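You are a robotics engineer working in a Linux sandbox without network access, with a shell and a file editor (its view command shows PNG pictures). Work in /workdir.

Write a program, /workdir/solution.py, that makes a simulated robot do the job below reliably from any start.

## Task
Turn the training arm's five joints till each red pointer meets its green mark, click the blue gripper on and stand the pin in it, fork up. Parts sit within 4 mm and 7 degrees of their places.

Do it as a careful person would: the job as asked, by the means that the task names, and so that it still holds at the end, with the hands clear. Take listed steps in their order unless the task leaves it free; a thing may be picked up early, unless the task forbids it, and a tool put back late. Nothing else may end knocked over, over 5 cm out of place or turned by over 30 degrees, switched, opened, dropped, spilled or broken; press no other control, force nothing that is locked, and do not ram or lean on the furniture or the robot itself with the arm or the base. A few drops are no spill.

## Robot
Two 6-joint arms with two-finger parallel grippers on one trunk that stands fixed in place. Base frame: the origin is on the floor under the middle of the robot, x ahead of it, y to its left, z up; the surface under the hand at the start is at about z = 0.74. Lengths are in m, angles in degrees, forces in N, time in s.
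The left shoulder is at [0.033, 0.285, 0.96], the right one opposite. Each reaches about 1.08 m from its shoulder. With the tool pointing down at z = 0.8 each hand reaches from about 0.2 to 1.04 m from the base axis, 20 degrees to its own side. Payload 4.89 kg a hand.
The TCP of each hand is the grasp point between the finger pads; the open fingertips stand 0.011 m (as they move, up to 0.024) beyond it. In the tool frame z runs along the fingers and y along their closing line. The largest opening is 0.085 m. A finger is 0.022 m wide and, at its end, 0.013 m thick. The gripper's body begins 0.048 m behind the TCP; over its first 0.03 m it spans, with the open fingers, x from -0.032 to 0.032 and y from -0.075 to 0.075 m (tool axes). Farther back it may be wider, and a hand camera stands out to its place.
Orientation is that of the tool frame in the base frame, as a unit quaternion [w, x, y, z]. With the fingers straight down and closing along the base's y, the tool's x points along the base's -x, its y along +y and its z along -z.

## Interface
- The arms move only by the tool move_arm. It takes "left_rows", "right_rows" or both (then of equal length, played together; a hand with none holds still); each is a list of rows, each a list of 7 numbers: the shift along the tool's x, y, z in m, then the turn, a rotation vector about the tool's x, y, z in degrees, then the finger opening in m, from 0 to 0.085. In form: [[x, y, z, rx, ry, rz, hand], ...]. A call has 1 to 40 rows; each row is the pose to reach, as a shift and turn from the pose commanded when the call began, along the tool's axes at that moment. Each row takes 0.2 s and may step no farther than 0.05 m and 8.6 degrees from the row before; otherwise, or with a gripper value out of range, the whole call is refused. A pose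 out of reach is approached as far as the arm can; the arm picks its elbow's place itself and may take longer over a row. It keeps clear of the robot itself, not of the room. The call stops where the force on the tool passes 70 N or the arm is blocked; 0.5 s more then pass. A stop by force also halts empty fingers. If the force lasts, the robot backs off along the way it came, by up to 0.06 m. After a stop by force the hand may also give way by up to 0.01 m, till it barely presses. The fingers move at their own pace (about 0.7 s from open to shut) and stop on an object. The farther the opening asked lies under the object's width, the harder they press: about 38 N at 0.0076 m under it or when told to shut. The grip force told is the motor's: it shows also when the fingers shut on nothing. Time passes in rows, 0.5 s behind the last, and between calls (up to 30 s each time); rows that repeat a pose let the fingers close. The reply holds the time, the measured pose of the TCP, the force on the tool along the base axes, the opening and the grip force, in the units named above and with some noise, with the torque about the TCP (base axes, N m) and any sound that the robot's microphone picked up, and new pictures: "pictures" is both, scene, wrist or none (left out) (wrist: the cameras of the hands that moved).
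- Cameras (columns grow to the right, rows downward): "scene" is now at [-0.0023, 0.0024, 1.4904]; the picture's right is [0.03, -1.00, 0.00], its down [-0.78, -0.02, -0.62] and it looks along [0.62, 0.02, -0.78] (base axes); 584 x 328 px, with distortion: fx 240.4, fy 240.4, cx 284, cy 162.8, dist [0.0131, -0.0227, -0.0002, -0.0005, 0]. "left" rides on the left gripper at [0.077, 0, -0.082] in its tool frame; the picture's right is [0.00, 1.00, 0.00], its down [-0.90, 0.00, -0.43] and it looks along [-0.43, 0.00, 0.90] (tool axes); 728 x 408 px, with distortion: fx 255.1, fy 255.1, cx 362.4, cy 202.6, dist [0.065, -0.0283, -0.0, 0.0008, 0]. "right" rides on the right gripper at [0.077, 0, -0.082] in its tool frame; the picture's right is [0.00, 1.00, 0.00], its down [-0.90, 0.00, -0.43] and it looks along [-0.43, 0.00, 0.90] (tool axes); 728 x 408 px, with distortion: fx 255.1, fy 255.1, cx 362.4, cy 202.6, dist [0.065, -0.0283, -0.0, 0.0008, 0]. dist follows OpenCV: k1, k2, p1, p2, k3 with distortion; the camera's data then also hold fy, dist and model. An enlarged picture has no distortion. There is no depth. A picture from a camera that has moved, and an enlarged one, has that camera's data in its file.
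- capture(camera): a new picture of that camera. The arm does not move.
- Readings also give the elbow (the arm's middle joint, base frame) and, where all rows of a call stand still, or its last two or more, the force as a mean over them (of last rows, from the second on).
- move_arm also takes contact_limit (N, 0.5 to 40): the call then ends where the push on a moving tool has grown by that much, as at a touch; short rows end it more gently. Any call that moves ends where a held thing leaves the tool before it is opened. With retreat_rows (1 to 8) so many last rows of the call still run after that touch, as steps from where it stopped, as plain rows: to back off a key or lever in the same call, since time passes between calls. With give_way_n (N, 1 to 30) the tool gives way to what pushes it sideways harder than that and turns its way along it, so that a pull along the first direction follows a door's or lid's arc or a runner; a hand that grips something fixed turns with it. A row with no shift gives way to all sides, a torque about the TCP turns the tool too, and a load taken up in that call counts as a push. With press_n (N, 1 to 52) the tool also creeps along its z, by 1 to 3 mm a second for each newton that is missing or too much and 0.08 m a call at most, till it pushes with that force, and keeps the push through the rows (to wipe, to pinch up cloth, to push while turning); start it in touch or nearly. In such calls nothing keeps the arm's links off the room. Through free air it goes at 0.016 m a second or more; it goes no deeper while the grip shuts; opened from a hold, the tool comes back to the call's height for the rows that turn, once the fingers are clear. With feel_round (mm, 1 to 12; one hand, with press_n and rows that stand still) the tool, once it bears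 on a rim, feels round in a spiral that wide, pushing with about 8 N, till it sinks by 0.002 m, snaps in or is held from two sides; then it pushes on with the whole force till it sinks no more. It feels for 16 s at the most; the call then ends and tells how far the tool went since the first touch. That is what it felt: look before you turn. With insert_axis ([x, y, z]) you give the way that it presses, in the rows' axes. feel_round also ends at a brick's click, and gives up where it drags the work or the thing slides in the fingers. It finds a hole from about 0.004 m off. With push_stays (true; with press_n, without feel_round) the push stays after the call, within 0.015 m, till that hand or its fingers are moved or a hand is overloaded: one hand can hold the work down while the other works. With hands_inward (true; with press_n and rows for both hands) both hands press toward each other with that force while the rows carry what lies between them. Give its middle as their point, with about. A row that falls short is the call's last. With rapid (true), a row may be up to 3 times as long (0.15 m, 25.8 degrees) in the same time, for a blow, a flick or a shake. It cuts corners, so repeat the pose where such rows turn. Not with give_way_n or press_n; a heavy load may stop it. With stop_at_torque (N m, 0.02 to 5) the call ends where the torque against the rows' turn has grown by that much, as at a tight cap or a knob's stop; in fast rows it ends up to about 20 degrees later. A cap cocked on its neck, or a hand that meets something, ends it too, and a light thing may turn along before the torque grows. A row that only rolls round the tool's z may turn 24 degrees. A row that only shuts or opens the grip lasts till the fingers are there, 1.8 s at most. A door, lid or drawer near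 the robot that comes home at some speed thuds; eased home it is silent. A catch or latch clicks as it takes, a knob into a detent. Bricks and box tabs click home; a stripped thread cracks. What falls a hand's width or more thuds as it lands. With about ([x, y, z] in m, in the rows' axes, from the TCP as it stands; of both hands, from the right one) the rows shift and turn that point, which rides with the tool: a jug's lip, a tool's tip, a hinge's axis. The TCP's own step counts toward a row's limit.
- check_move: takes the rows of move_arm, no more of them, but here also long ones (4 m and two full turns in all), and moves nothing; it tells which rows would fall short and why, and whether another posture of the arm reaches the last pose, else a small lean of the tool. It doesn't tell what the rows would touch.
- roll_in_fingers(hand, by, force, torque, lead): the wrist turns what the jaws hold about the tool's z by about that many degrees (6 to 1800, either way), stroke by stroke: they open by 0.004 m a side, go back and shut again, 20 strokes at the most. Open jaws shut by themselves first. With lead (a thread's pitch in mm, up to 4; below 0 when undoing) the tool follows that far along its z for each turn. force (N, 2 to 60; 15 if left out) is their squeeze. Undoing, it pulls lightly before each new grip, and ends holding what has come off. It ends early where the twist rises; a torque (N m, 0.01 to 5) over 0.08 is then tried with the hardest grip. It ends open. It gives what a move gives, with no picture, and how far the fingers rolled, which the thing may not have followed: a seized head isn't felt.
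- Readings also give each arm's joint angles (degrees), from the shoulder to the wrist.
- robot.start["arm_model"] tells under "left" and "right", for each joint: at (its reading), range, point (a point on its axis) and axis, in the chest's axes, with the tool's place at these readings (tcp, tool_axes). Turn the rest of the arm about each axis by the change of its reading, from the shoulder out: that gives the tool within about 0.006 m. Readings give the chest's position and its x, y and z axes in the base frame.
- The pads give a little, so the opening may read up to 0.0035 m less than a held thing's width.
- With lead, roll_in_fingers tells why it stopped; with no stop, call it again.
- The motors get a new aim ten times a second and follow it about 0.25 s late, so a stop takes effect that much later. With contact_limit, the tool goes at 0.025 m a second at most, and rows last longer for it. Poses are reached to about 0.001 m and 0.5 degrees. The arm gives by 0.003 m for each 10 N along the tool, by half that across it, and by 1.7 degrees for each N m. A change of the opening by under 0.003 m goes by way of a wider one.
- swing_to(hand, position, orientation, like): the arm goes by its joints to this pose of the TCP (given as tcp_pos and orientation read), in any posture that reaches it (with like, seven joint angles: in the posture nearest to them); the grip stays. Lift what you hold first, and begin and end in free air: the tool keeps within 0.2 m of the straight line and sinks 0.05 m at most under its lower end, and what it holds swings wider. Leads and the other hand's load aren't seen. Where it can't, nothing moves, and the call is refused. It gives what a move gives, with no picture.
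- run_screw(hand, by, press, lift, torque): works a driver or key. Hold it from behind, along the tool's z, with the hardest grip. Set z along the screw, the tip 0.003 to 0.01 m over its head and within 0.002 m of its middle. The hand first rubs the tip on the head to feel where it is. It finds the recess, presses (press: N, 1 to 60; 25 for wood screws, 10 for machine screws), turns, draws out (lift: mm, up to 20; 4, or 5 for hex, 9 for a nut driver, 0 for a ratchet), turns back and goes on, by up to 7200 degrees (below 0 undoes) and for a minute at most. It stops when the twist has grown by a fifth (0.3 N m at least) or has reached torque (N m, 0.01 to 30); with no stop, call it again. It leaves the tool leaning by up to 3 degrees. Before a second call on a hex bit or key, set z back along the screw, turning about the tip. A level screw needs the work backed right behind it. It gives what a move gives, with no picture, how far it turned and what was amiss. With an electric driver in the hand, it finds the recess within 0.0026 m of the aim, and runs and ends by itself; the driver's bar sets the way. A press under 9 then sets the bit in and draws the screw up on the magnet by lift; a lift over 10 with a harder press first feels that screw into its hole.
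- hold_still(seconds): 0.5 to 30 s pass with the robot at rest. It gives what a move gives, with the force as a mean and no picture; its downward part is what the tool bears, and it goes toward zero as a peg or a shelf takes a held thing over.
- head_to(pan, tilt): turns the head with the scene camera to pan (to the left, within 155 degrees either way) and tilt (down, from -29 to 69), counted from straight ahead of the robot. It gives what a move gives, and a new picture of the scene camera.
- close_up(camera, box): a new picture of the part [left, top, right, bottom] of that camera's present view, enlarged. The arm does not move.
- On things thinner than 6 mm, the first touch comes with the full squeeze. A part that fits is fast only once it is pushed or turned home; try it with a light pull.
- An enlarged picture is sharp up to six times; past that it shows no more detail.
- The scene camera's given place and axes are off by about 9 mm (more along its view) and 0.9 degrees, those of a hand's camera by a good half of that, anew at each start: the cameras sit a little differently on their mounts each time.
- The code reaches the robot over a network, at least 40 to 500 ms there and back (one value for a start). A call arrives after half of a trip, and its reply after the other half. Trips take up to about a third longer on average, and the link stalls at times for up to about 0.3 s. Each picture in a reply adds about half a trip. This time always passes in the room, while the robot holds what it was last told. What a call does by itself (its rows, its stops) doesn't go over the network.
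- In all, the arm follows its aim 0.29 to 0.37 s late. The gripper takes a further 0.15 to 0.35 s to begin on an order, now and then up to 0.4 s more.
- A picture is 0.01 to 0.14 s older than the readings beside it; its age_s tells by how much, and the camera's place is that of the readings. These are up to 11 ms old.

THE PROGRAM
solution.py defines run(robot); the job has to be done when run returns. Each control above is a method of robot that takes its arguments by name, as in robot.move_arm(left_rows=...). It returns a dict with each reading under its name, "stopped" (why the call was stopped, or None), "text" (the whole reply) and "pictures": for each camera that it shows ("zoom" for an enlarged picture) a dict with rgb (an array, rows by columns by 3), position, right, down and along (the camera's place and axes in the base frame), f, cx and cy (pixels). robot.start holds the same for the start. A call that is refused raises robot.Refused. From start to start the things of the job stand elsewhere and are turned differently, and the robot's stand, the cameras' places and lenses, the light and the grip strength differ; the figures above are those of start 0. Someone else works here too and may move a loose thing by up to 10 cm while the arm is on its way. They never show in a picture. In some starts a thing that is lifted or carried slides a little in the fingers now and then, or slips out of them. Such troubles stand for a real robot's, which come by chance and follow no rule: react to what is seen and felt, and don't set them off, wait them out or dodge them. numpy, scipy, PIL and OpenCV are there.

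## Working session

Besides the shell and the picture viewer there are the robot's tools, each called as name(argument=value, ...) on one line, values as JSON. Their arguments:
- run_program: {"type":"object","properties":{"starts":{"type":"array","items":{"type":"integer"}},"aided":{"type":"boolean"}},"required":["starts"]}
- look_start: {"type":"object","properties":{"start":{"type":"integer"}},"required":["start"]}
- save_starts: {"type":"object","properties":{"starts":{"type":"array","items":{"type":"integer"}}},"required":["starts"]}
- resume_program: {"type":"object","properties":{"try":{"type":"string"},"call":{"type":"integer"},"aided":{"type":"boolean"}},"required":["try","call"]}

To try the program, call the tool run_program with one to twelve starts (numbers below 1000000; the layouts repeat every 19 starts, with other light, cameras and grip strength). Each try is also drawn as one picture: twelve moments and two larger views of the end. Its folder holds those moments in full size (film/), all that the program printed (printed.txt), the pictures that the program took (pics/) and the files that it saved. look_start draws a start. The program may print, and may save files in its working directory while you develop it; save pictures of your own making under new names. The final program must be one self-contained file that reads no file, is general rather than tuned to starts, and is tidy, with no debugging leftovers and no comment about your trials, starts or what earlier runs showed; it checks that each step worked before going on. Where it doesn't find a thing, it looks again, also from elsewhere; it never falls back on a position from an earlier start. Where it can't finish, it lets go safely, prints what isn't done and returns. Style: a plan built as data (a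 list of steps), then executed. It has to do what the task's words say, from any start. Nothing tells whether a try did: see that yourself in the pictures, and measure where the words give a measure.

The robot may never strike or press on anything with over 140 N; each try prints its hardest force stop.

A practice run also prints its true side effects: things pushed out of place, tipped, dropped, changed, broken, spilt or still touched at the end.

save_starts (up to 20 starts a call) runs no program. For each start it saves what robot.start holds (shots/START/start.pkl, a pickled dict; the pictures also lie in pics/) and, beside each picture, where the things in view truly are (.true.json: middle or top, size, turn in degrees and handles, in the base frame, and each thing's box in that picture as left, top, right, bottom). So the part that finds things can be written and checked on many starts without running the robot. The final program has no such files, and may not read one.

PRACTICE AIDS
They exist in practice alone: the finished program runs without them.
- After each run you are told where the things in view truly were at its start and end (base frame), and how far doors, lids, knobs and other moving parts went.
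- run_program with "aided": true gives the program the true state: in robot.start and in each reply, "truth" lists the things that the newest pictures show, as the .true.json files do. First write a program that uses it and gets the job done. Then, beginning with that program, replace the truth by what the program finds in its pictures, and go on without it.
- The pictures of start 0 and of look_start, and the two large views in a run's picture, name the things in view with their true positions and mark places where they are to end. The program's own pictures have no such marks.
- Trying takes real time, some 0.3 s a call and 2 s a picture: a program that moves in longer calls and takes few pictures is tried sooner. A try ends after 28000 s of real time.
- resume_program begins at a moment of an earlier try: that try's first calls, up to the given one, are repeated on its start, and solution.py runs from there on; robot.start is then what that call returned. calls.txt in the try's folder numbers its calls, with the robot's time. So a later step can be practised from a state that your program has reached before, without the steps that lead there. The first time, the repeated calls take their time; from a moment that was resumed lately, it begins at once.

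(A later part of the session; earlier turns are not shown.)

run_program(starts=[112,113,114,115,116,117,118,119,120,121,122,123], aided=false)

```text
start 112: the program ran to its end; ended at 740 s after 456 calls; force stops 0; side effects: none; picture: runs/035_start112/film.png
truly, at the start (base frame, m): sample clevis pin middle [0.572, 0.236, 0.778], turned -47.0 degrees; blue gripper middle [0.433, -0.283, 0.759], turned -52.0 degrees; training arm flange middle [0.567, 0.171, 0.854], turned to 90.0 degrees (shut 90.0, open 0.0); training arm wrist middle [0.54, 0.146, 0.875], turned to 120.0 degrees (shut 120.0, open 0.0); training arm forearm middle [0.527, 0.078, 0.908], turned to -60.0 degrees (shut -60.0, open 0.0); leaflet middle [0.643, -0.291, 0.873], turned -106.0 degrees; black pin block middle [0.572, 0.236, 0.749], turned -71.0 degrees; training arm upper link middle [0.497, -0.009, 0.888], turned to 60.0 degrees (shut 60.0, open 0.0); training arm turret middle [0.504, -0.059, 0.807], turned to -45.0 degrees (shut -45.0, open 0.0)
truly, at the end (base frame, m): sample clevis pin middle [0.385, -0.016, 0.992], turned -90.0 degrees; blue gripper middle [0.385, -0.016, 0.955], turned -90.0 degrees
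truly, parts that move: training arm flange turns from 90 (shut) to 0 (open) degrees: 90 at the start, 0 to 90.8 on the way, 0 at the end; training arm wrist turns from 120 (shut) to 0 (open) degrees: 120 at the start, 0 to 120.2 on the way, 0.1 at the end; training arm forearm turns from -60 (shut) to 0 (open) degrees: -60 at the start, -60 to 0.7 on the way, 0.5 at the end; training arm upper link turns from 60 (shut) to 0 (open) degrees: 60 at the start, -0.3 to 60.2 on the way, -0.1 at the end; training arm turret turns from -45 (shut) to 0 (open) degrees: -45 at the start, -45 to 1 on the way, -0.2 at the end
While trying to click the blue gripper on: the blue gripper slipped out of the fingers.
While trying to click the blue gripper on: the blue gripper slipped out of the fingers.
Done: the pointers are on their marks, the gripper is on and the pin stands in it.

start 113: the program ran to its end; ended at 1125 s after 565 calls; force stops 0; side effects: none; picture: runs/035_start113/film.png
truly, at the start (base frame, m): sample clevis pin middle [0.508, 0.164, 0.778], turned -93.0 degrees; blue gripper middle [0.519, -0.226, 0.759], turned 125.0 degrees; training arm forearm middle [0.577, 0.028, 0.908], turned to -60.0 degrees (shut -60.0, open 0.0); training arm wrist middle [0.59, 0.096, 0.875], turned to 120.0 degrees (shut 120.0, open 0.0); training arm flange middle [0.617, 0.122, 0.854], turned to 90.0 degrees (shut 90.0, open 0.0); training arm upper link middle [0.547, -0.059, 0.888], turned to 60.0 degrees (shut 60.0, open 0.0); leaflet middle [0.805, -0.299, 0.873], turned -92.0 degrees; black pin block middle [0.508, 0.164, 0.749], turned -117.0 degrees; training arm turret middle [0.554, -0.109, 0.807], turned to -45.0 degrees (shut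 -45.0, open 0.0)
truly, at the end (base frame, m): sample clevis pin middle [0.435, -0.065, 0.992], turned -91.0 degrees; blue gripper middle [0.435, -0.065, 0.955], turned 90.0 degrees; gold cover disc middle [0.425, 0.6, 0.744], turned -90.0 degrees
truly, parts that move: training arm forearm turns from -60 (shut) to 0 (open) degrees: -60 at the start, -60 to 2.4 on the way, 0.5 at the end; training arm wrist turns from 120 (shut) to 0 (open) degrees: 120 at the start, -0.6 to 120.4 on the way, 0.1 at the end; training arm flange turns from 90 (shut) to 0 (open) degrees: 90 at the start, 0 to 90.2 on the way, 0 at the end; training arm upper link turns from 60 (shut) to 0 (open) degrees: 60 at the start, -0.1 to 60 on the way, 0.1 at the end; training arm turret turns from -45 (shut) to 0 (open) degrees: -45 at the start, -45.1 to 12.9 on the way, -0.1 at the end
While trying to click the blue gripper on: the blue gripper is no longer where it was.
While trying to click the blue gripper on: the blue gripper does not show clearly in the fingers.
While trying to click the blue gripper on: the blue gripper does not show clearly in the fingers.
While trying to click the blue gripper on: the blue gripper slipped out of the fingers.
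Done: the pointers are on their marks, the gripper is on and the pin stands in it.

start 114: the program ran to its end; ended at 638 s after 389 calls; force stops 0; side effects: none; picture: runs/035_start114/film.png
truly, at the start (base frame, m): sample clevis pin middle [0.475, 0.222, 0.778], turned -94.0 degrees; blue gripper middle [0.586, -0.254, 0.759], turned -133.0 degrees; training arm wrist middle [0.69, 0.196, 0.875], turned to 120.0 degrees (shut 120.0, open 0.0); training arm forearm middle [0.677, 0.128, 0.908], turned to -60.0 degrees (shut -60.0, open 0.0); training arm flange middle [0.717, 0.221, 0.854], turned to 90.0 degrees (shut 90.0, open 0.0); training arm upper link middle [0.647, 0.041, 0.888], turned to 60.0 degrees (shut 60.0, open 0.0); training arm turret middle [0.654, -0.009, 0.807], turned to -45.0 degrees (shut -45.0, open 0.0); black pin block middle [0.475, 0.222, 0.749], turned -118.0 degrees; leaflet middle [0.872, -0.298, 0.873], turned -79.0 degrees
truly, at the end (base frame, m): sample clevis pin middle [0.535, 0.034, 0.992], turned -90.0 degrees; blue gripper middle [0.535, 0.034, 0.955], turned 90.0 degrees
truly, parts that move: training arm wrist turns from 120 (shut) to 0 (open) degrees: 120 at the start, -0.1 to 120.2 on the way, -0 at the end; training arm forearm turns from -60 (shut) to 0 (open) degrees: -60 at the start, -60 to 0.6 on the way, 0.6 at the end; training arm flange turns from 90 (shut) to 0 (open) degrees: 90 at the start, 0 to 90.3 on the way, 0 at the end; training arm upper link turns from 60 (shut) to 0 (open) degrees: 60 at the start, -0.5 to 60 on the way, -0.2 at the end; training arm turret turns from -45 (shut) to 0 (open) degrees: -45 at the start, -45 to 1.1 on the way, -0.1 at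 the end
While trying to click the blue gripper on: the blue gripper slipped out of the fingers.
Done: the pointers are on their marks, the gripper is on and the pin stands in it.

start 115: the program ran to its end; ended at 613 s after 364 calls; force stops 0; side effects: none; picture: runs/035_start115/film.png
truly, at the start (base frame, m): sample clevis pin middle [0.485, 0.246, 0.778], turned -77.0 degrees; blue gripper middle [0.489, 0.071, 0.759], turned -29.0 degrees; training arm upper link middle [0.547, -0.009, 0.888], turned to 60.0 degrees (shut 60.0, open 0.0); training arm forearm middle [0.577, 0.078, 0.908], turned to -60.0 degrees (shut -60.0, open 0.0); training arm turret middle [0.554, -0.059, 0.807], turned to -45.0 degrees (shut -45.0, open 0.0); training arm wrist middle [0.59, 0.146, 0.875], turned to 120.0 degrees (shut 120.0, open 0.0); training arm flange middle [0.617, 0.171, 0.854], turned to 90.0 degrees (shut 90.0, open 0.0); black pin block middle [0.485, 0.246, 0.749], turned -101.0 degrees; leaflet middle [0.75, -0.324, 0.873], turned -100.0 degrees; gold cover disc middle [0.425, 0.65, 0.744], turned -90.0 degrees
truly, at the end (base frame, m): sample clevis pin middle [0.435, -0.014, 0.992], turned -91.0 degrees; blue gripper middle [0.435, -0.015, 0.955], turned 90.0 degrees; gold cover disc middle [0.425, 0.65, 0.744], turned -90.0 degrees
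truly, parts that move: training arm upper link turns from 60 (shut) to 0 (open) degrees: 60 at the start, -0.3 to 60.1 on the way, -0.1 at the end; training arm forearm turns from -60 (shut) to 0 (open) degrees: -60 at the start, -60 to 0.6 on the way, 0.6 at the end; training arm turret turns from -45 (shut) to 0 (open) degrees: -45 at the start, -45 to 1.2 on the way, -0.4 at the end; training arm wrist turns from 120 (shut) to 0 (open) degrees: 120 at the start, -0.1 to 120.2 on the way, 0.1 at the end; training arm flange turns from 90 (shut) to 0 (open) degrees: 90 at the start, 0.1 to 90 on the way, 0.1 at the end
Done: the pointers are on their marks, the gripper is on and the pin stands in it.

start 116: the program ran to its end; ended at 539 s after 354 calls; force stops 0; side effects: none; picture: runs/035_start116/film.png
truly, at the start (base frame, m): sample clevis pin middle [0.642, 0.145, 0.778], turned -37.0 degrees; blue gripper middle [0.555, 0.006, 0.759], turned -12.0 degrees; training arm flange middle [0.667, 0.121, 0.854], turned to 90.0 degrees (shut 90.0, open 0.0); training arm wrist middle [0.64, 0.096, 0.875], turned to 120.0 degrees (shut 120.0, open 0.0); training arm forearm middle [0.627, 0.028, 0.908], turned to -60.0 degrees (shut -60.0, open 0.0); training arm upper link middle [0.597, -0.059, 0.888], turned to 60.0 degrees (shut 60.0, open 0.0); black pin block middle [0.642, 0.145, 0.749], turned -61.0 degrees; training arm turret middle [0.604, -0.109, 0.807], turned to -45.0 degrees (shut -45.0, open 0.0); leaflet middle [0.805, -0.328, 0.873], turned -90.0 degrees
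truly, at the end (base frame, m): sample clevis pin middle [0.485, -0.065, 0.993], turned -85.0 degrees; blue gripper middle [0.485, -0.066, 0.955], turned 90.0 degrees; gold cover disc middle [0.475, 0.6, 0.744], turned -90.0 degrees
truly, parts that move: training arm flange turns from 90 (shut) to 0 (open) degrees: 90 at the start, 0.1 to 90.9 on the way, 0.1 at the end; training arm wrist turns from 120 (shut) to 0 (open) degrees: 120 at the start, -0 to 120.2 on the way, 0.1 at the end; training arm forearm turns from -60 (shut) to 0 (open) degrees: -60 at the start, -60 to 0.4 on the way, 0.4 at the end; training arm upper link turns from 60 (shut) to 0 (open) degrees: 60 at the start, -0.4 to 60.2 on the way, -0.1 at the end; training arm turret turns from -45 (shut) to 0 (open) degrees: -45 at the start, -45 to 1.1 on the way, -0.3 at the end
Done: the pointers are on their marks, the gripper is on and the pin stands in it.

start 117: the program ran to its end; ended at 572 s after 372 calls; force stops 0; side effects: none; picture: runs/035_start117/film.png
truly, at the start (base frame, m): sample clevis pin middle [0.499, 0.07, 0.778], turned -75.0 degrees; blue gripper middle [0.495, -0.258, 0.759], turned 154.0 degrees; training arm forearm middle [0.577, 0.028, 0.908], turned to -60.0 degrees (shut -60.0, open 0.0); training arm wrist middle [0.59, 0.096, 0.875], turned to 120.0 degrees (shut 120.0, open 0.0); training arm flange middle [0.617, 0.122, 0.854], turned to 90.0 degrees (shut 90.0, open 0.0); training arm upper link middle [0.547, -0.059, 0.888], turned to 60.0 degrees (shut 60.0, open 0.0); black pin block middle [0.499, 0.07, 0.749], turned -99.0 degrees; training arm turret middle [0.554, -0.109, 0.807], turned to -45.0 degrees (shut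 -45.0, open 0.0); leaflet middle [0.764, -0.329, 0.873], turned -82.0 degrees
truly, at the end (base frame, m): sample clevis pin middle [0.435, -0.065, 0.992], turned -88.0 degrees; blue gripper middle [0.435, -0.066, 0.955], turned 91.0 degrees; gold cover disc middle [0.425, 0.6, 0.744], turned -90.0 degrees
truly, parts that move: training arm forearm turns from -60 (shut) to 0 (open) degrees: -60 at the start, -60.1 to 0.7 on the way, 0.7 at the end; training arm wrist turns from 120 (shut) to 0 (open) degrees: 120 at the start, -0.4 to 120.1 on the way, -0.1 at the end; training arm flange turns from 90 (shut) to 0 (open) degrees: 90 at the start, 0.1 to 90.8 on the way, 0.1 at the end; training arm upper link turns from 60 (shut) to 0 (open) degrees: 60 at the start, 0.2 to 60.1 on the way, 0.2 at the end; training arm turret turns from -45 (shut) to 0 (open) degrees: -45 at the start, -45 to 1.3 on the way, 0.4 at the end
While trying to click the blue gripper on: the blue gripper slid in the fingers.
While trying to click the blue gripper on: the blue gripper slid in the fingers.
Done: the pointers are on their marks, the gripper is on and the pin stands in it.

start 118: the program ran to its end; ended at 750 s after 399 calls; force stops 0; side effects: none; picture: runs/035_start118/film.png
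truly, at the start (base frame, m): sample clevis pin middle [0.845, 0.104, 0.778], turned -48.0 degrees; blue gripper middle [0.718, -0.394, 0.759], turned 9.0 degrees; training arm wrist middle [0.84, 0.046, 0.875], turned to 120.0 degrees (shut 120.0, open 0.0); training arm forearm middle [0.827, -0.022, 0.908], turned to -60.0 degrees (shut -60.0, open 0.0); training arm flange middle [0.867, 0.072, 0.854], turned to 90.0 degrees (shut 90.0, open 0.0); training arm upper link middle [0.797, -0.109, 0.888], turned to 60.0 degrees (shut 60.0, open 0.0); black pin block middle [0.845, 0.104, 0.749], turned -72.0 degrees; training arm turret middle [0.804, -0.159, 0.807], turned to -45.0 degrees (shut -45.0, open 0.0)
truly, at the end (base frame, m): sample clevis pin middle [0.685, -0.115, 0.991], turned -91.0 degrees; blue gripper middle [0.685, -0.116, 0.954], turned -89.0 degrees
truly, parts that move: training arm wrist turns from 120 (shut) to 0 (open) degrees: 120 at the start, -0.5 to 120.2 on the way, -0.2 at the end; training arm forearm turns from -60 (shut) to 0 (open) degrees: -60 at the start, -60.3 to 1.2 on the way, 1.2 at the end; training arm flange turns from 90 (shut) to 0 (open) degrees: 90 at the start, -0.2 to 90.1 on the way, -0 at the end; training arm upper link turns from 60 (shut) to 0 (open) degrees: 60 at the start, -0.3 to 60.5 on the way, -0 at the end; training arm turret turns from -45 (shut) to 0 (open) degrees: -45 at the start, -45 to 1.2 on the way, 0.2 at the end
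Done: the pointers are on their marks, the gripper is on and the pin stands in it.

start 119: the program ran to its end; ended at 615 s after 361 calls; force stops 0; side effects: none; picture: runs/035_start119/film.png
truly, at the start (base frame, m): sample clevis pin middle [0.303, 0.033, 0.778], turned -40.0 degrees; blue gripper middle [0.413, -0.237, 0.759], turned -4.0 degrees; training arm wrist middle [0.49, 0.096, 0.875], turned to 120.0 degrees (shut 120.0, open 0.0); training arm forearm middle [0.477, 0.028, 0.908], turned to -60.0 degrees (shut -60.0, open 0.0); training arm flange middle [0.517, 0.122, 0.854], turned to 90.0 degrees (shut 90.0, open 0.0); leaflet middle [0.642, -0.393, 0.873], turned -103.0 degrees; training arm upper link middle [0.447, -0.059, 0.888], turned to 60.0 degrees (shut 60.0, open 0.0); training arm turret middle [0.454, -0.109, 0.807], turned to -45.0 degrees (shut -45.0, open 0.0); black pin block middle [0.303, 0.033, 0.749], turned -64.0 degrees
truly, at the end (base frame, m): sample clevis pin middle [0.335, -0.065, 0.992], turned 88.0 degrees; blue gripper middle [0.335, -0.066, 0.955], turned 90.0 degrees; gold cover disc middle [0.325, 0.6, 0.744], turned -90.0 degrees
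truly, parts that move: training arm wrist turns from 120 (shut) to 0 (open) degrees: 120 at the start, -0.3 to 120.2 on the way, -0.2 at the end; training arm forearm turns from -60 (shut) to 0 (open) degrees: -60 at the start, -60 to 0.6 on the way, 0.6 at the end; training arm flange turns from 90 (shut) to 0 (open) degrees: 90 at the start, -0 to 90.3 on the way, 0.1 at the end; training arm upper link turns from 60 (shut) to 0 (open) degrees: 60 at the start, -0.2 to 60.2 on the way, -0.1 at the end; training arm turret turns from -45 (shut) to 0 (open) degrees: -45 at the start, -45 to 0.9 on the way, -0.1 at the end
Done: the pointers are on their marks, the gripper is on and the pin stands in it.

start 120: the program ran to its end; ended at 638 s after 425 calls; force stops 0; side effects: none; picture: runs/035_start120/film.png
truly, at the start (base frame, m): sample clevis pin middle [0.424, 0.096, 0.778], turned -61.0 degrees; blue gripper middle [0.3, -0.067, 0.759], turned 54.0 degrees; training arm forearm middle [0.477, 0.028, 0.908], turned to -60.0 degrees (shut -60.0, open 0.0); training arm wrist middle [0.49, 0.096, 0.875], turned to 120.0 degrees (shut 120.0, open 0.0); training arm flange middle [0.517, 0.122, 0.854], turned to 90.0 degrees (shut 90.0, open 0.0); leaflet middle [0.596, -0.343, 0.873], turned -108.0 degrees; training arm upper link middle [0.447, -0.059, 0.888], turned to 60.0 degrees (shut 60.0, open 0.0); black pin block middle [0.424, 0.096, 0.749], turned -85.0 degrees; training arm turret middle [0.454, -0.109, 0.807], turned to -45.0 degrees (shut -45.0, open 0.0)
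truly, at the end (base frame, m): sample clevis pin middle [0.335, -0.065, 0.992], turned -89.0 degrees; blue gripper middle [0.335, -0.066, 0.955], turned -89.0 degrees; gold cover disc middle [0.325, 0.6, 0.744], turned -90.0 degrees
truly, parts that move: training arm forearm turns from -60 (shut) to 0 (open) degrees: -60 at the start, -60 to 0.6 on the way, 0.5 at the end; training arm wrist turns from 120 (shut) to 0 (open) degrees: 120 at the start, -0 to 120.2 on the way, 0.2 at the end; training arm flange turns from 90 (shut) to 0 (open) degrees: 90 at the start, -0.3 to 90.4 on the way, 0.1 at the end; training arm upper link turns from 60 (shut) to 0 (open) degrees: 60 at the start, -0.6 to 60.1 on the way, -0.1 at the end; training arm turret turns from -45 (shut) to 0 (open) degrees: -45 at the start, -45 to 1 on the way, -0.1 at the end
Done: the pointers are on their marks, the gripper is on and the pin stands in it.

start 121: the program ran to its end; ended at 2623 s after 1155 calls; force stops 1, the hardest at 74 N; side effects: arm pin on the floor; picture: runs/035_start121/film.png
truly, at the start (base frame, m): sample clevis pin middle [0.35, 0.236, 0.778], turned -93.0 degrees; blue gripper middle [0.339, -0.167, 0.759], turned 23.0 degrees; leaflet middle [0.66, -0.25, 0.873], turned -100.0 degrees; training arm flange middle [0.567, 0.171, 0.854], turned to 90.0 degrees (shut 90.0, open 0.0); training arm wrist middle [0.54, 0.146, 0.875], turned to 120.0 degrees (shut 120.0, open 0.0); training arm forearm middle [0.527, 0.078, 0.908], turned to -60.0 degrees (shut -60.0, open 0.0); training arm upper link middle [0.497, -0.009, 0.888], turned to 60.0 degrees (shut 60.0, open 0.0); training arm turret middle [0.504, -0.059, 0.807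], turned to -45.0 degrees (shut -45.0, open 0.0)
truly, at the end (base frame, m): blue gripper middle [0.385, -0.016, 0.956], turned -90.0 degrees
truly, parts that move: training arm flange turns from 90 (shut) to 0 (open) degrees: 90 at the start, -0.4 to 90.3 on the way, 0.1 at the end; training arm wrist turns from 120 (shut) to 0 (open) degrees: 120 at the start, 0 to 120.2 on the way, 0.2 at the end; training arm forearm turns from -60 (shut) to 0 (open) degrees: -60 at the start, -60 to 1.2 on the way, 0.1 at the end; training arm upper link turns from 60 (shut) to 0 (open) degrees: 60 at the start, -0.8 to 60.3 on the way, -0.4 at the end; training arm turret turns from -45 (shut) to 0 (open) degrees: -45 at the start, -45 to 1.1 on the way, -0.5 at the end
While trying to stand the pin in the gripper: the pin slipped out of the fingers.
While trying to stand the pin in the gripper: the right hand was stopped on its way.
While trying to stand the pin in the gripper: the right hand was stopped on its way.
While trying to read the joints: the right hand was stopped on its way.
While trying to stand the pin in the gripper: the pin is not to be seen.
While trying to stand the pin in the gripper: the pin is no longer where it was.
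While trying to stand the pin in the gripper: the pin is not to be seen.
Not done: stand the pin in the gripper.

start 122: the program ran to its end; ended at 1614 s after 784 calls; force stops 0; side effects: arm pin on the floor; picture: runs/035_start122/film.png
truly, at the start (base frame, m): sample clevis pin middle [0.877, 0.128, 0.778], turned -60.0 degrees; blue gripper middle [0.706, -0.317, 0.759], turned -41.0 degrees; training arm wrist middle [0.84, 0.046, 0.875], turned to 120.0 degrees (shut 120.0, open 0.0); training arm forearm middle [0.827, -0.022, 0.908], turned to -60.0 degrees (shut -60.0, open 0.0); training arm flange middle [0.867, 0.071, 0.854], turned to 90.0 degrees (shut 90.0, open 0.0); training arm upper link middle [0.797, -0.109, 0.888], turned to 60.0 degrees (shut 60.0, open 0.0); black pin block middle [0.877, 0.128, 0.749], turned -84.0 degrees; training arm turret middle [0.804, -0.159, 0.807], turned to -45.0 degrees (shut -45.0, open 0.0); leaflet middle [0.989, -0.392, 0.873], turned -100.0 degrees
truly, at the end (base frame, m): sample clevis pin middle [0.231, 0.175, 0.009], turned -141.0 degrees; blue gripper middle [0.685, -0.117, 0.955], turned -89.0 degrees
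truly, parts that move: training arm wrist turns from 120 (shut) to 0 (open) degrees: 120 at the start, -0 to 120.2 on the way, 0 at the end; training arm forearm turns from -60 (shut) to 0 (open) degrees: -60 at the start, -60 to 0.7 on the way, 0.4 at the end; training arm flange turns from 90 (shut) to 0 (open) degrees: 90 at the start, 0.1 to 90.2 on the way, 0.5 at the end; training arm upper link turns from 60 (shut) to 0 (open) degrees: 60 at the start, -0.4 to 60.3 on the way, -0.1 at the end; training arm turret turns from -45 (shut) to 0 (open) degrees: -45 at the start, -45 to 1.4 on the way, 0.5 at the end
While trying to stand the pin in the gripper: the pin slipped out of the fingers.
While trying to stand the pin in the gripper: the pin is no longer where it was.
While trying to stand the pin in the gripper: the pin is no longer where it was.
While trying to stand the pin in the gripper: the pin slipped out of the fingers.
While trying to stand the pin in the gripper: the pin is not to be seen.
While trying to stand the pin in the gripper: the pin is not to be seen.
Not done: stand the pin in the gripper.

start 123: the program ran to its end; ended at 571 s after 351 calls; force stops 0; side effects: none; picture: runs/035_start123/film.png
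truly, at the start (base frame, m): sample clevis pin middle [0.707, 0.157, 0.778], turned -101.0 degrees; blue gripper middle [0.54, -0.197, 0.759], turned 86.0 degrees; training arm forearm middle [0.677, 0.128, 0.908], turned to -60.0 degrees (shut -60.0, open 0.0); training arm wrist middle [0.69, 0.196, 0.875], turned to 120.0 degrees (shut 120.0, open 0.0); leaflet middle [0.829, -0.283, 0.873], turned -108.0 degrees; training arm flange middle [0.717, 0.221, 0.854], turned to 90.0 degrees (shut 90.0, open 0.0); training arm upper link middle [0.647, 0.041, 0.888], turned to 60.0 degrees (shut 60.0, open 0.0); black pin block middle [0.707, 0.157, 0.749], turned -125.0 degrees; training arm turret middle [0.654, -0.009, 0.807], turned to -45.0 degrees (shut -45.0, open 0.0)
truly, at the end (base frame, m): sample clevis pin middle [0.535, 0.032, 0.993], turned -89.0 degrees; blue gripper middle [0.535, 0.033, 0.955], turned 91.0 degrees
truly, parts that move: training arm forearm turns from -60 (shut) to 0 (open) degrees: -60 at the start, -60.1 to 0.4 on the way, 0.4 at the end; training arm wrist turns from 120 (shut) to 0 (open) degrees: 120 at the start, -0.1 to 120.2 on the way, -0.1 at the end; training arm flange turns from 90 (shut) to 0 (open) degrees: 90 at the start, -0.5 to 90.2 on the way, -0.1 at the end; training arm upper link turns from 60 (shut) to 0 (open) degrees: 60 at the start, -0.3 to 60.5 on the way, -0.1 at the end; training arm turret turns from -45 (shut) to 0 (open) degrees: -45 at the start, -45 to 1.1 on the way, 0.4 at the end
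Done: the pointers are on their marks, the gripper is on and the pin stands in it.
```

View /workdir/runs/035_start121/film.png

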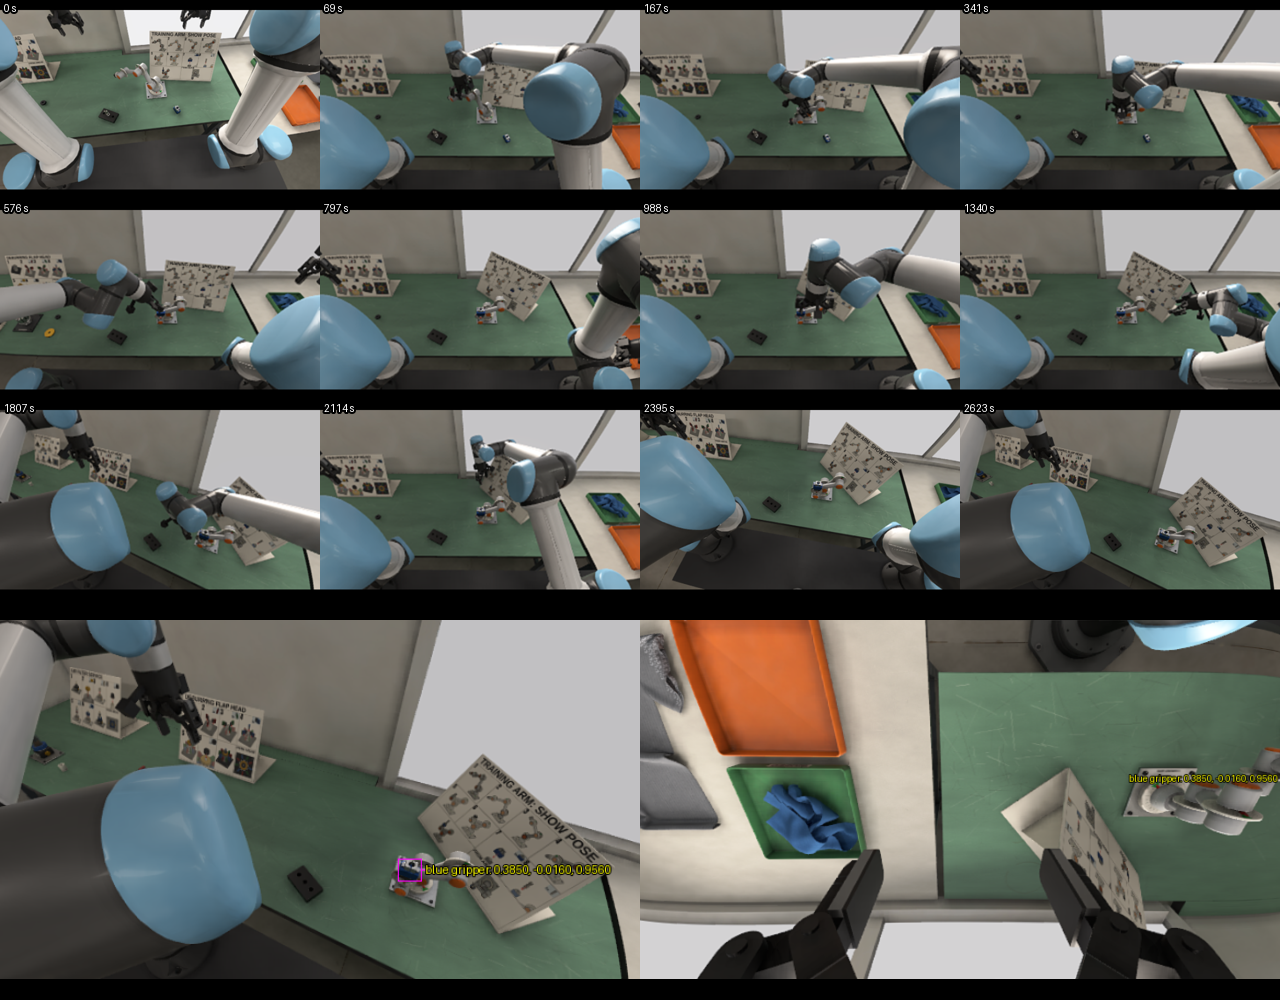

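```bash
cd /workdir; ls runs/035_start121 runs/035_start121/film; ls runs/035_start121/pics | wc -l; head -5 runs/035_start121/calls.txt; grep -n -i -E "thud|stop" runs/035_start121/calls.txt | cut -c1-220 | head -30; cat dev/hook.py
```

```text
runs/035_start121:
calls.txt
film
film.png
pics
printed.txt
solution.py

runs/035_start121/film:
00_0s.png
01_69s.png
02_167s.png
03_341s.png
04_576s.png
05_797s.png
06_988s.png
07_1340s.png
08_1807s.png
09_2114s.png
10_2395s.png
11_2623s.png
762
1 3.5 s move_arm
2 7.0 s move_arm
3 8.3 s head_to
4 8.4 s close_up
5 13.8 s close_up


# ======================= dev logging
import pickle, time
np.set_printoptions(precision=2, suppress=True, linewidth=200)
LOG = open('log.txt', 'w')
KEEP = []
def log(*a):
    print(*a, file=LOG, flush=True)
def keep(tag, view, solids, others=()):
    im = view.rgb[..., ::-1].copy()
    for p in view.edges(solids + unlined(others), 0.0015).pixel:
        cv2.circle(im, tuple(int(round(v * 16)) for v in p), 10, (0, 255, 255), -1, cv2.LINE_AA, 4)
    if view.rgb.shape[1] > 600: im = cv2.rotate(im, cv2.ROTATE_180)
    cv2.putText(im, tag, (3, 14), 0, 0.5, (0, 0, 255), 1)
    cv2.imwrite(f'ov_{len(KEEP):03d}.jpg', im); KEEP.append(tag)
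    return len(KEEP) - 1
def wrap(cls, name, after=None, before=None):
    f = getattr(cls, name) if cls else globals()[name]
    def g(*a, **k):
        if before: before(*a, **k)
        r = f(*a, **k)
        if after: after(r, *a, **k)
        return r
    g.__name__ = name
    setattr(cls, name, g) if cls else globals().__setitem__(name, g)
def v6(p):
    v = vector_of(p); return np.r_[v[:3] * 1000, v[3:]]
TRUE = {}
NOW = [0]; LAST = ['']
def seen(r, hand, reply):
    NOW[0] = reply.get('t', NOW[0])
    for k in reply.get('truth') or []: TRUE[k['name']] = k
    if reply.get('stopped'): log('   STOPPED', reply['stopped'][:150], hand.force)
    LAST[0] = reply['text']
    if 'heard:' in reply['text'] and 'snap' in reply['text'] or 'pop' in reply['text'] or 'thud' in reply['text']:
        log('   heard', [l for l in reply['text'].splitlines() if l.startswith('heard')])
wrap(Hand, 'note', seen)
wrap(Hand, 'follow', lambda r, h, poses, **k: r or log('   SHORT', h.name, len(poses), v6(poses[-1]), v6(h.pose), h.joints, LAST[0][:400].replace('\n', ' | ')))
wrap(Job, 'recover', None, lambda j: log('   RECOVER', j.setbacks))
wrap(Job, 'calibrate', lambda r, j: log('calibrated', j.hand.name, v6(j.base), j.angles, j.hand.mount * [1000, 1000, 1000, 1, 1, 1]))
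wrap(Job, 'read_arm', lambda r, j: log('angles', j.angles, 'offset %.1f' % (j.offset(j.angles) * 1000), 'support', np.array([j.link_support(j.views, k, j.angles) or 0 for k in range(6)]), len(j.views) // 2, keep('arm', j.views[-2], j.arm()), keep('arm', j.views[-1], j.arm())))
wrap(Job, 'felt_angles', lambda r, j, *a: log('   felt', r, 'F', j.hand.force))
wrap(Job, 'close_in', lambda r, j, tool, w: log('grip', j.hand.name, 'tilt %.0f' % tilt_of(tool), 'w', w, j.hand.width, 'F', j.hand.force - r, j.hand.joints.round()))
wrap(None, 'best_match', lambda r, view, solids, poses, span, others=(), **k: log('match', len(solids), len(poses), None if r[0] is None else v6(r[0]), '%.2f' % r[1], None if r[0] is None else keep('match', view, placed(solids, r[0]), others)))
_look = Job.look_at_load
def look(j, *a):
    h = j.hand; held = h.load[1]; views = []
    f = h.view
    h.view = lambda *b: views.append(f(*b)) or views[-1]
    try:
        return _look(j, *a)
    finally:
        del h.view
        if h.load and views:
            P = placed(h.load[0].solids, h.pose @ h.load[1])
            pickle.dump(plain(dict(view=views[-1], tool=h.pose, held=held, part=h.load[0], width=h.width, others=j.arm())), open(f'held_{len(KEEP):03d}.pkl', 'wb'))
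            log('sight held', v6(inv(held) @ h.load[1]), 'support %.2f' % support(P, views[-1:], j.arm()), 'w', h.width, keep('sight', views[-1], P + j.arm()))
Job.look_at_load = look
SEAT = []
wrap(Job, 'sight', lambda r, j, seat: (log('      seat', (r[:3, 3] - seat[:3, 3]) * 1000), SEAT.__setitem__(slice(None), [r])))
def loaded(r, j):
    if SEAT and j.hand.load:
        log('   at', v6(inv(SEAT[0]) @ j.hand.pose @ j.hand.load[1])[:3].round(1), 'F', j.hand.force, *j.hand.sounds)
wrap(Job, 'check_load', loaded)
wrap(Job, 'let_go', lambda *a: SEAT.clear())
wrap(Job, 'near_seat', lambda r, j, part, views, *a: r is not None and log('near seat', part.name, v6(inv(j.flange() @ part.seat) @ r)))
def found(r, j, part):
    t = TRUE.get({'pin': 'sample clevis pin'}.get(part.name, part.name), {})
    log('FOUND', part.name, (part.middle(r) * 1000).round(1), 'axis', r[:3, 2], 'true', t.get('centre'), 't', NOW[0])
wrap(Job, 'find', found)
wrap(Job, 'note_surroundings', lambda r, j: log('edge %.3f %.3f' % (j.around.near - j.base[0, 3], j.around.right - j.base[1, 3]), len(j.around.walls)))
def routed(r, j, goal):
    if r and j.hand.load and len(r) > 6:
        P = np.array([j.hand.load_at(p) for p in r])
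        log('route', j.hand.name, len(r), 'rows', (P[:, 2] > 0.89).sum(), 'high; top %.2f, to edge %.2f, length %.2f' % (P[:, 2].max() - j.table, P[:, 0].min() - j.around.near, norm(np.diff(P, axis=0), axis=1).sum()))
wrap(Job, 'route', routed)
wrap(Hand, 'first_missed', lambda r, h, stops: r is None or log('   missed', h.name, r, len(stops), h.joints.round(), stops[r].round(), WHY[0]))
WHY = ['']
wrap(Job, 'set_aside', lambda *a: log('SET ASIDE'))
wrap(Job, 'look_again', lambda r, j, part, *a: log('again', (part.middle(r) * 1000).round(1), 'axis', r[:3, 2]))
wrap(None, 'changes_since', lambda r, *a: log('changes', r[:5, :2].round(2).tolist()))
_print = print
def print(*a, **k):
    _print(*a, **k)
    if not k: _print('PRINT', *a, file=LOG, flush=True)

# ---- state snapshots for resuming
CALLS = [0]
class Counting:
    def __init__(s, robot): s._r = robot; s.start = robot.start; s.Refused = robot.Refused
    def __getattr__(s, name):
        f = getattr(s._r, name)
        def g(**k):
            CALLS[0] += 1
            r = f(**k)
            if name == 'check_move': WHY[0] = r['text'][26:150].replace('\n', ' ')
            return r
        return g
VERBOSE = False
PARTS = {p.name: p for p in (GRIPPER, PIN)}
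def plain(v):
    if isinstance(v, Part): return ('#part', v.name)
    if isinstance(v, Solid): return ('#solid', tuple(v))
    if isinstance(v, Surroundings): return ('#around', tuple(v))
    if isinstance(v, View): return ('#view', dict(jpg=cv2.imencode('.png', v.rgb)[1], f=v.focal, c=v.centre + .5, pose=v.pose))
    if isinstance(v, (list, tuple)): return type(v)(plain(x) for x in v)
    if isinstance(v, dict): return {k: (np.zeros(x.shape[:2], np.uint8) if k == 'rgb' else plain(x)) for k, x in v.items()}
    return v
def unplain(v):
    if isinstance(v, tuple) and len(v) == 2 and isinstance(v[0], str) and v[0] == '#view':
        d = v[1]; P = d['pose']
        return View(dict(rgb=cv2.imdecode(d['jpg'], 1), f=d['f'], cx=d['c'][0], cy=d['c'][1], position=P[:3, 3], right=P[:3, 0], down=P[:3, 1], along=P[:3, 2]), np.zeros(6))
    if isinstance(v, tuple) and len(v) == 2 and isinstance(v[0], str) and v[0][0] == '#': return PARTS[v[1]] if v[0] == '#part' else (Solid if v[0] == '#solid' else Surroundings)(*v[1])
    if isinstance(v, (list, tuple)): return type(v)(unplain(x) for x in v)
    if isinstance(v, dict): return {k: unplain(x) for k, x in v.items()}
    return v
COUNT = [0]
def snapshot(j, words):
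    f = lambda o: plain({k: ([] if k == 'views' else v) for k, v in o.__dict__.items() if k not in ('robot', 'head', 'hands', 'hand')})
    COUNT[0] += 1
    log('==', COUNT[0], words, 't', NOW[0], 'cpu', round(time.process_time()), 'call', CALLS[0])
    pickle.dump(dict(job=f(j), head=f(j.head), hands=[f(h) for h in j.hands], hand=j.hands.index(j.hand), calls=CALLS[0], done=list(DONE)),
                open(f'state_{COUNT[0]}.pkl', 'wb'))
DONE = set()
def logged(step):
    def action(j, *a):
        snapshot(j, step.words); getattr(j, step.action.__name__)(*a)
        if not step.check: DONE.add(step.words)
    return step._replace(action=action)
PLAN = [logged(s) for s in PLAN]
def restore(robot, s):
    def make(cls, d):
        o = cls.__new__(cls); o.__dict__.update(unplain(d)); o.robot = robot; return o
    j = make(Job, s['job']); j.head = make(Head, s['head']); j.hands = [make(Hand, h) for h in s['hands']]; j.hand = j.hands[s['hand']]
    CALLS[0] = s['calls']; DONE.update(s['done'])
    return j
STATE = None
EXPERIMENT = None
_run = run
def run(robot):
    robot = Counting(robot)
    if STATE is None: return _run(robot)
    import base64, zlib
    s = pickle.loads(zlib.decompress(base64.b64decode(STATE))); j = restore(robot, s)
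    if EXPERIMENT and EXPERIMENT(j, robot): return
    print('left', [step.words for step in execute([step for step in PLAN if step.words not in DONE], j)])
```

```bash
cd /workdir; awk '$2>545 && $2<830' runs/035_start121/calls.txt | awk '{printf "%s:%s:%s  ", $1,$2,$4} END{print ""}' | fold -w 200; ls runs/035_start121/pics | head -8; cat runs/035_start121/pics/$(ls runs/035_start121/pics | grep json | head -1)
```

```text
364:546.0:check_move  365:548.5:move_arm  366:548.6:check_move  367:549.1:check_move  368:554.8:move_arm  369:555.9:hold_still  370:555.9:close_up  371:556.0:close_up  372:557.0:check_move  373:557.7:
check_move  374:560.9:move_arm  375:561.9:hold_still  376:561.9:close_up  377:562.0:close_up  378:562.1:check_move  379:562.6:check_move  380:565.5:move_arm  381:566.5:hold_still  382:566.6:close_up  
383:566.7:close_up  384:566.8:check_move  385:567.2:check_move  386:570.5:move_arm  387:571.6:hold_still  388:571.6:close_up  389:571.7:close_up  390:575.7:check_move  391:576.2:check_move  392:579.5:
move_arm  393:580.5:hold_still  394:580.6:close_up  395:584.8:check_move  396:585.1:check_move  397:587.6:move_arm  398:588.9:hold_still  399:588.9:close_up  400:593.9:close_up  401:600.8:close_up  40
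2:607.7:close_up  403:616.7:close_up  404:623.8:close_up  405:631.0:close_up  406:639.9:close_up  407:646.7:close_up  408:656.8:check_move  409:660.5:move_arm  410:660.7:check_move  411:663.4:check_mo
ve  412:670.3:move_arm  413:671.4:hold_still  414:671.4:close_up  415:676.7:check_move  416:677.1:check_move  417:679.9:move_arm  418:680.9:hold_still  419:681.0:close_up  420:688.9:check_move  421:68
9.2:check_move  422:692.8:move_arm  423:693.9:hold_still  424:696.0:hold_still  425:696.1:check_move  426:696.5:check_move  427:700.0:move_arm  428:701.0:hold_still  429:701.1:close_up  430:701.2:clos
e_up  431:703.0:check_move  432:707.5:move_arm  433:708.5:head_to  434:708.6:close_up  435:708.7:close_up  436:709.3:close_up  437:709.7:close_up  438:710.6:close_up  439:711.4:close_up  440:713.1:che
ck_move  441:714.0:check_move  442:717.9:move_arm  443:718.9:hold_still  444:719.0:close_up  445:727.8:check_move  446:728.3:check_move  447:729.6:move_arm  448:730.6:hold_still  449:730.7:close_up  4
50:738.7:check_move  451:739.4:check_move  452:743.1:move_arm  453:744.1:hold_still  454:744.2:close_up  455:751.7:check_move  456:752.1:check_move  457:755.2:move_arm  458:756.3:hold_still  459:756.3
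:close_up  460:763.0:close_up  461:773.0:close_up  462:780.9:close_up  463:788.8:close_up  464:797.2:close_up  465:803.9:close_up  466:812.4:close_up  467:821.1:close_up  468:829.8:check_move  
000_left.json
000_left.png
000_right.json
000_right.png
000_scene.json
000_scene.png
004_scene.json
004_scene.png
{"position": [0.6102, 0.3482, 1.1464], "right": [0.0008, 1.0, -0.0006], "down": [0.9038, -0.0005, 0.428], "along": [0.428, -0.0009, -0.9038], "f": 255.1, "cx": 362.4, "cy": 202.6, "fy": 255.1, "dist": [0.065, -0.0283, -0.0, 0.0008, 0], "model": "radial", "age_s": 0.03}
```

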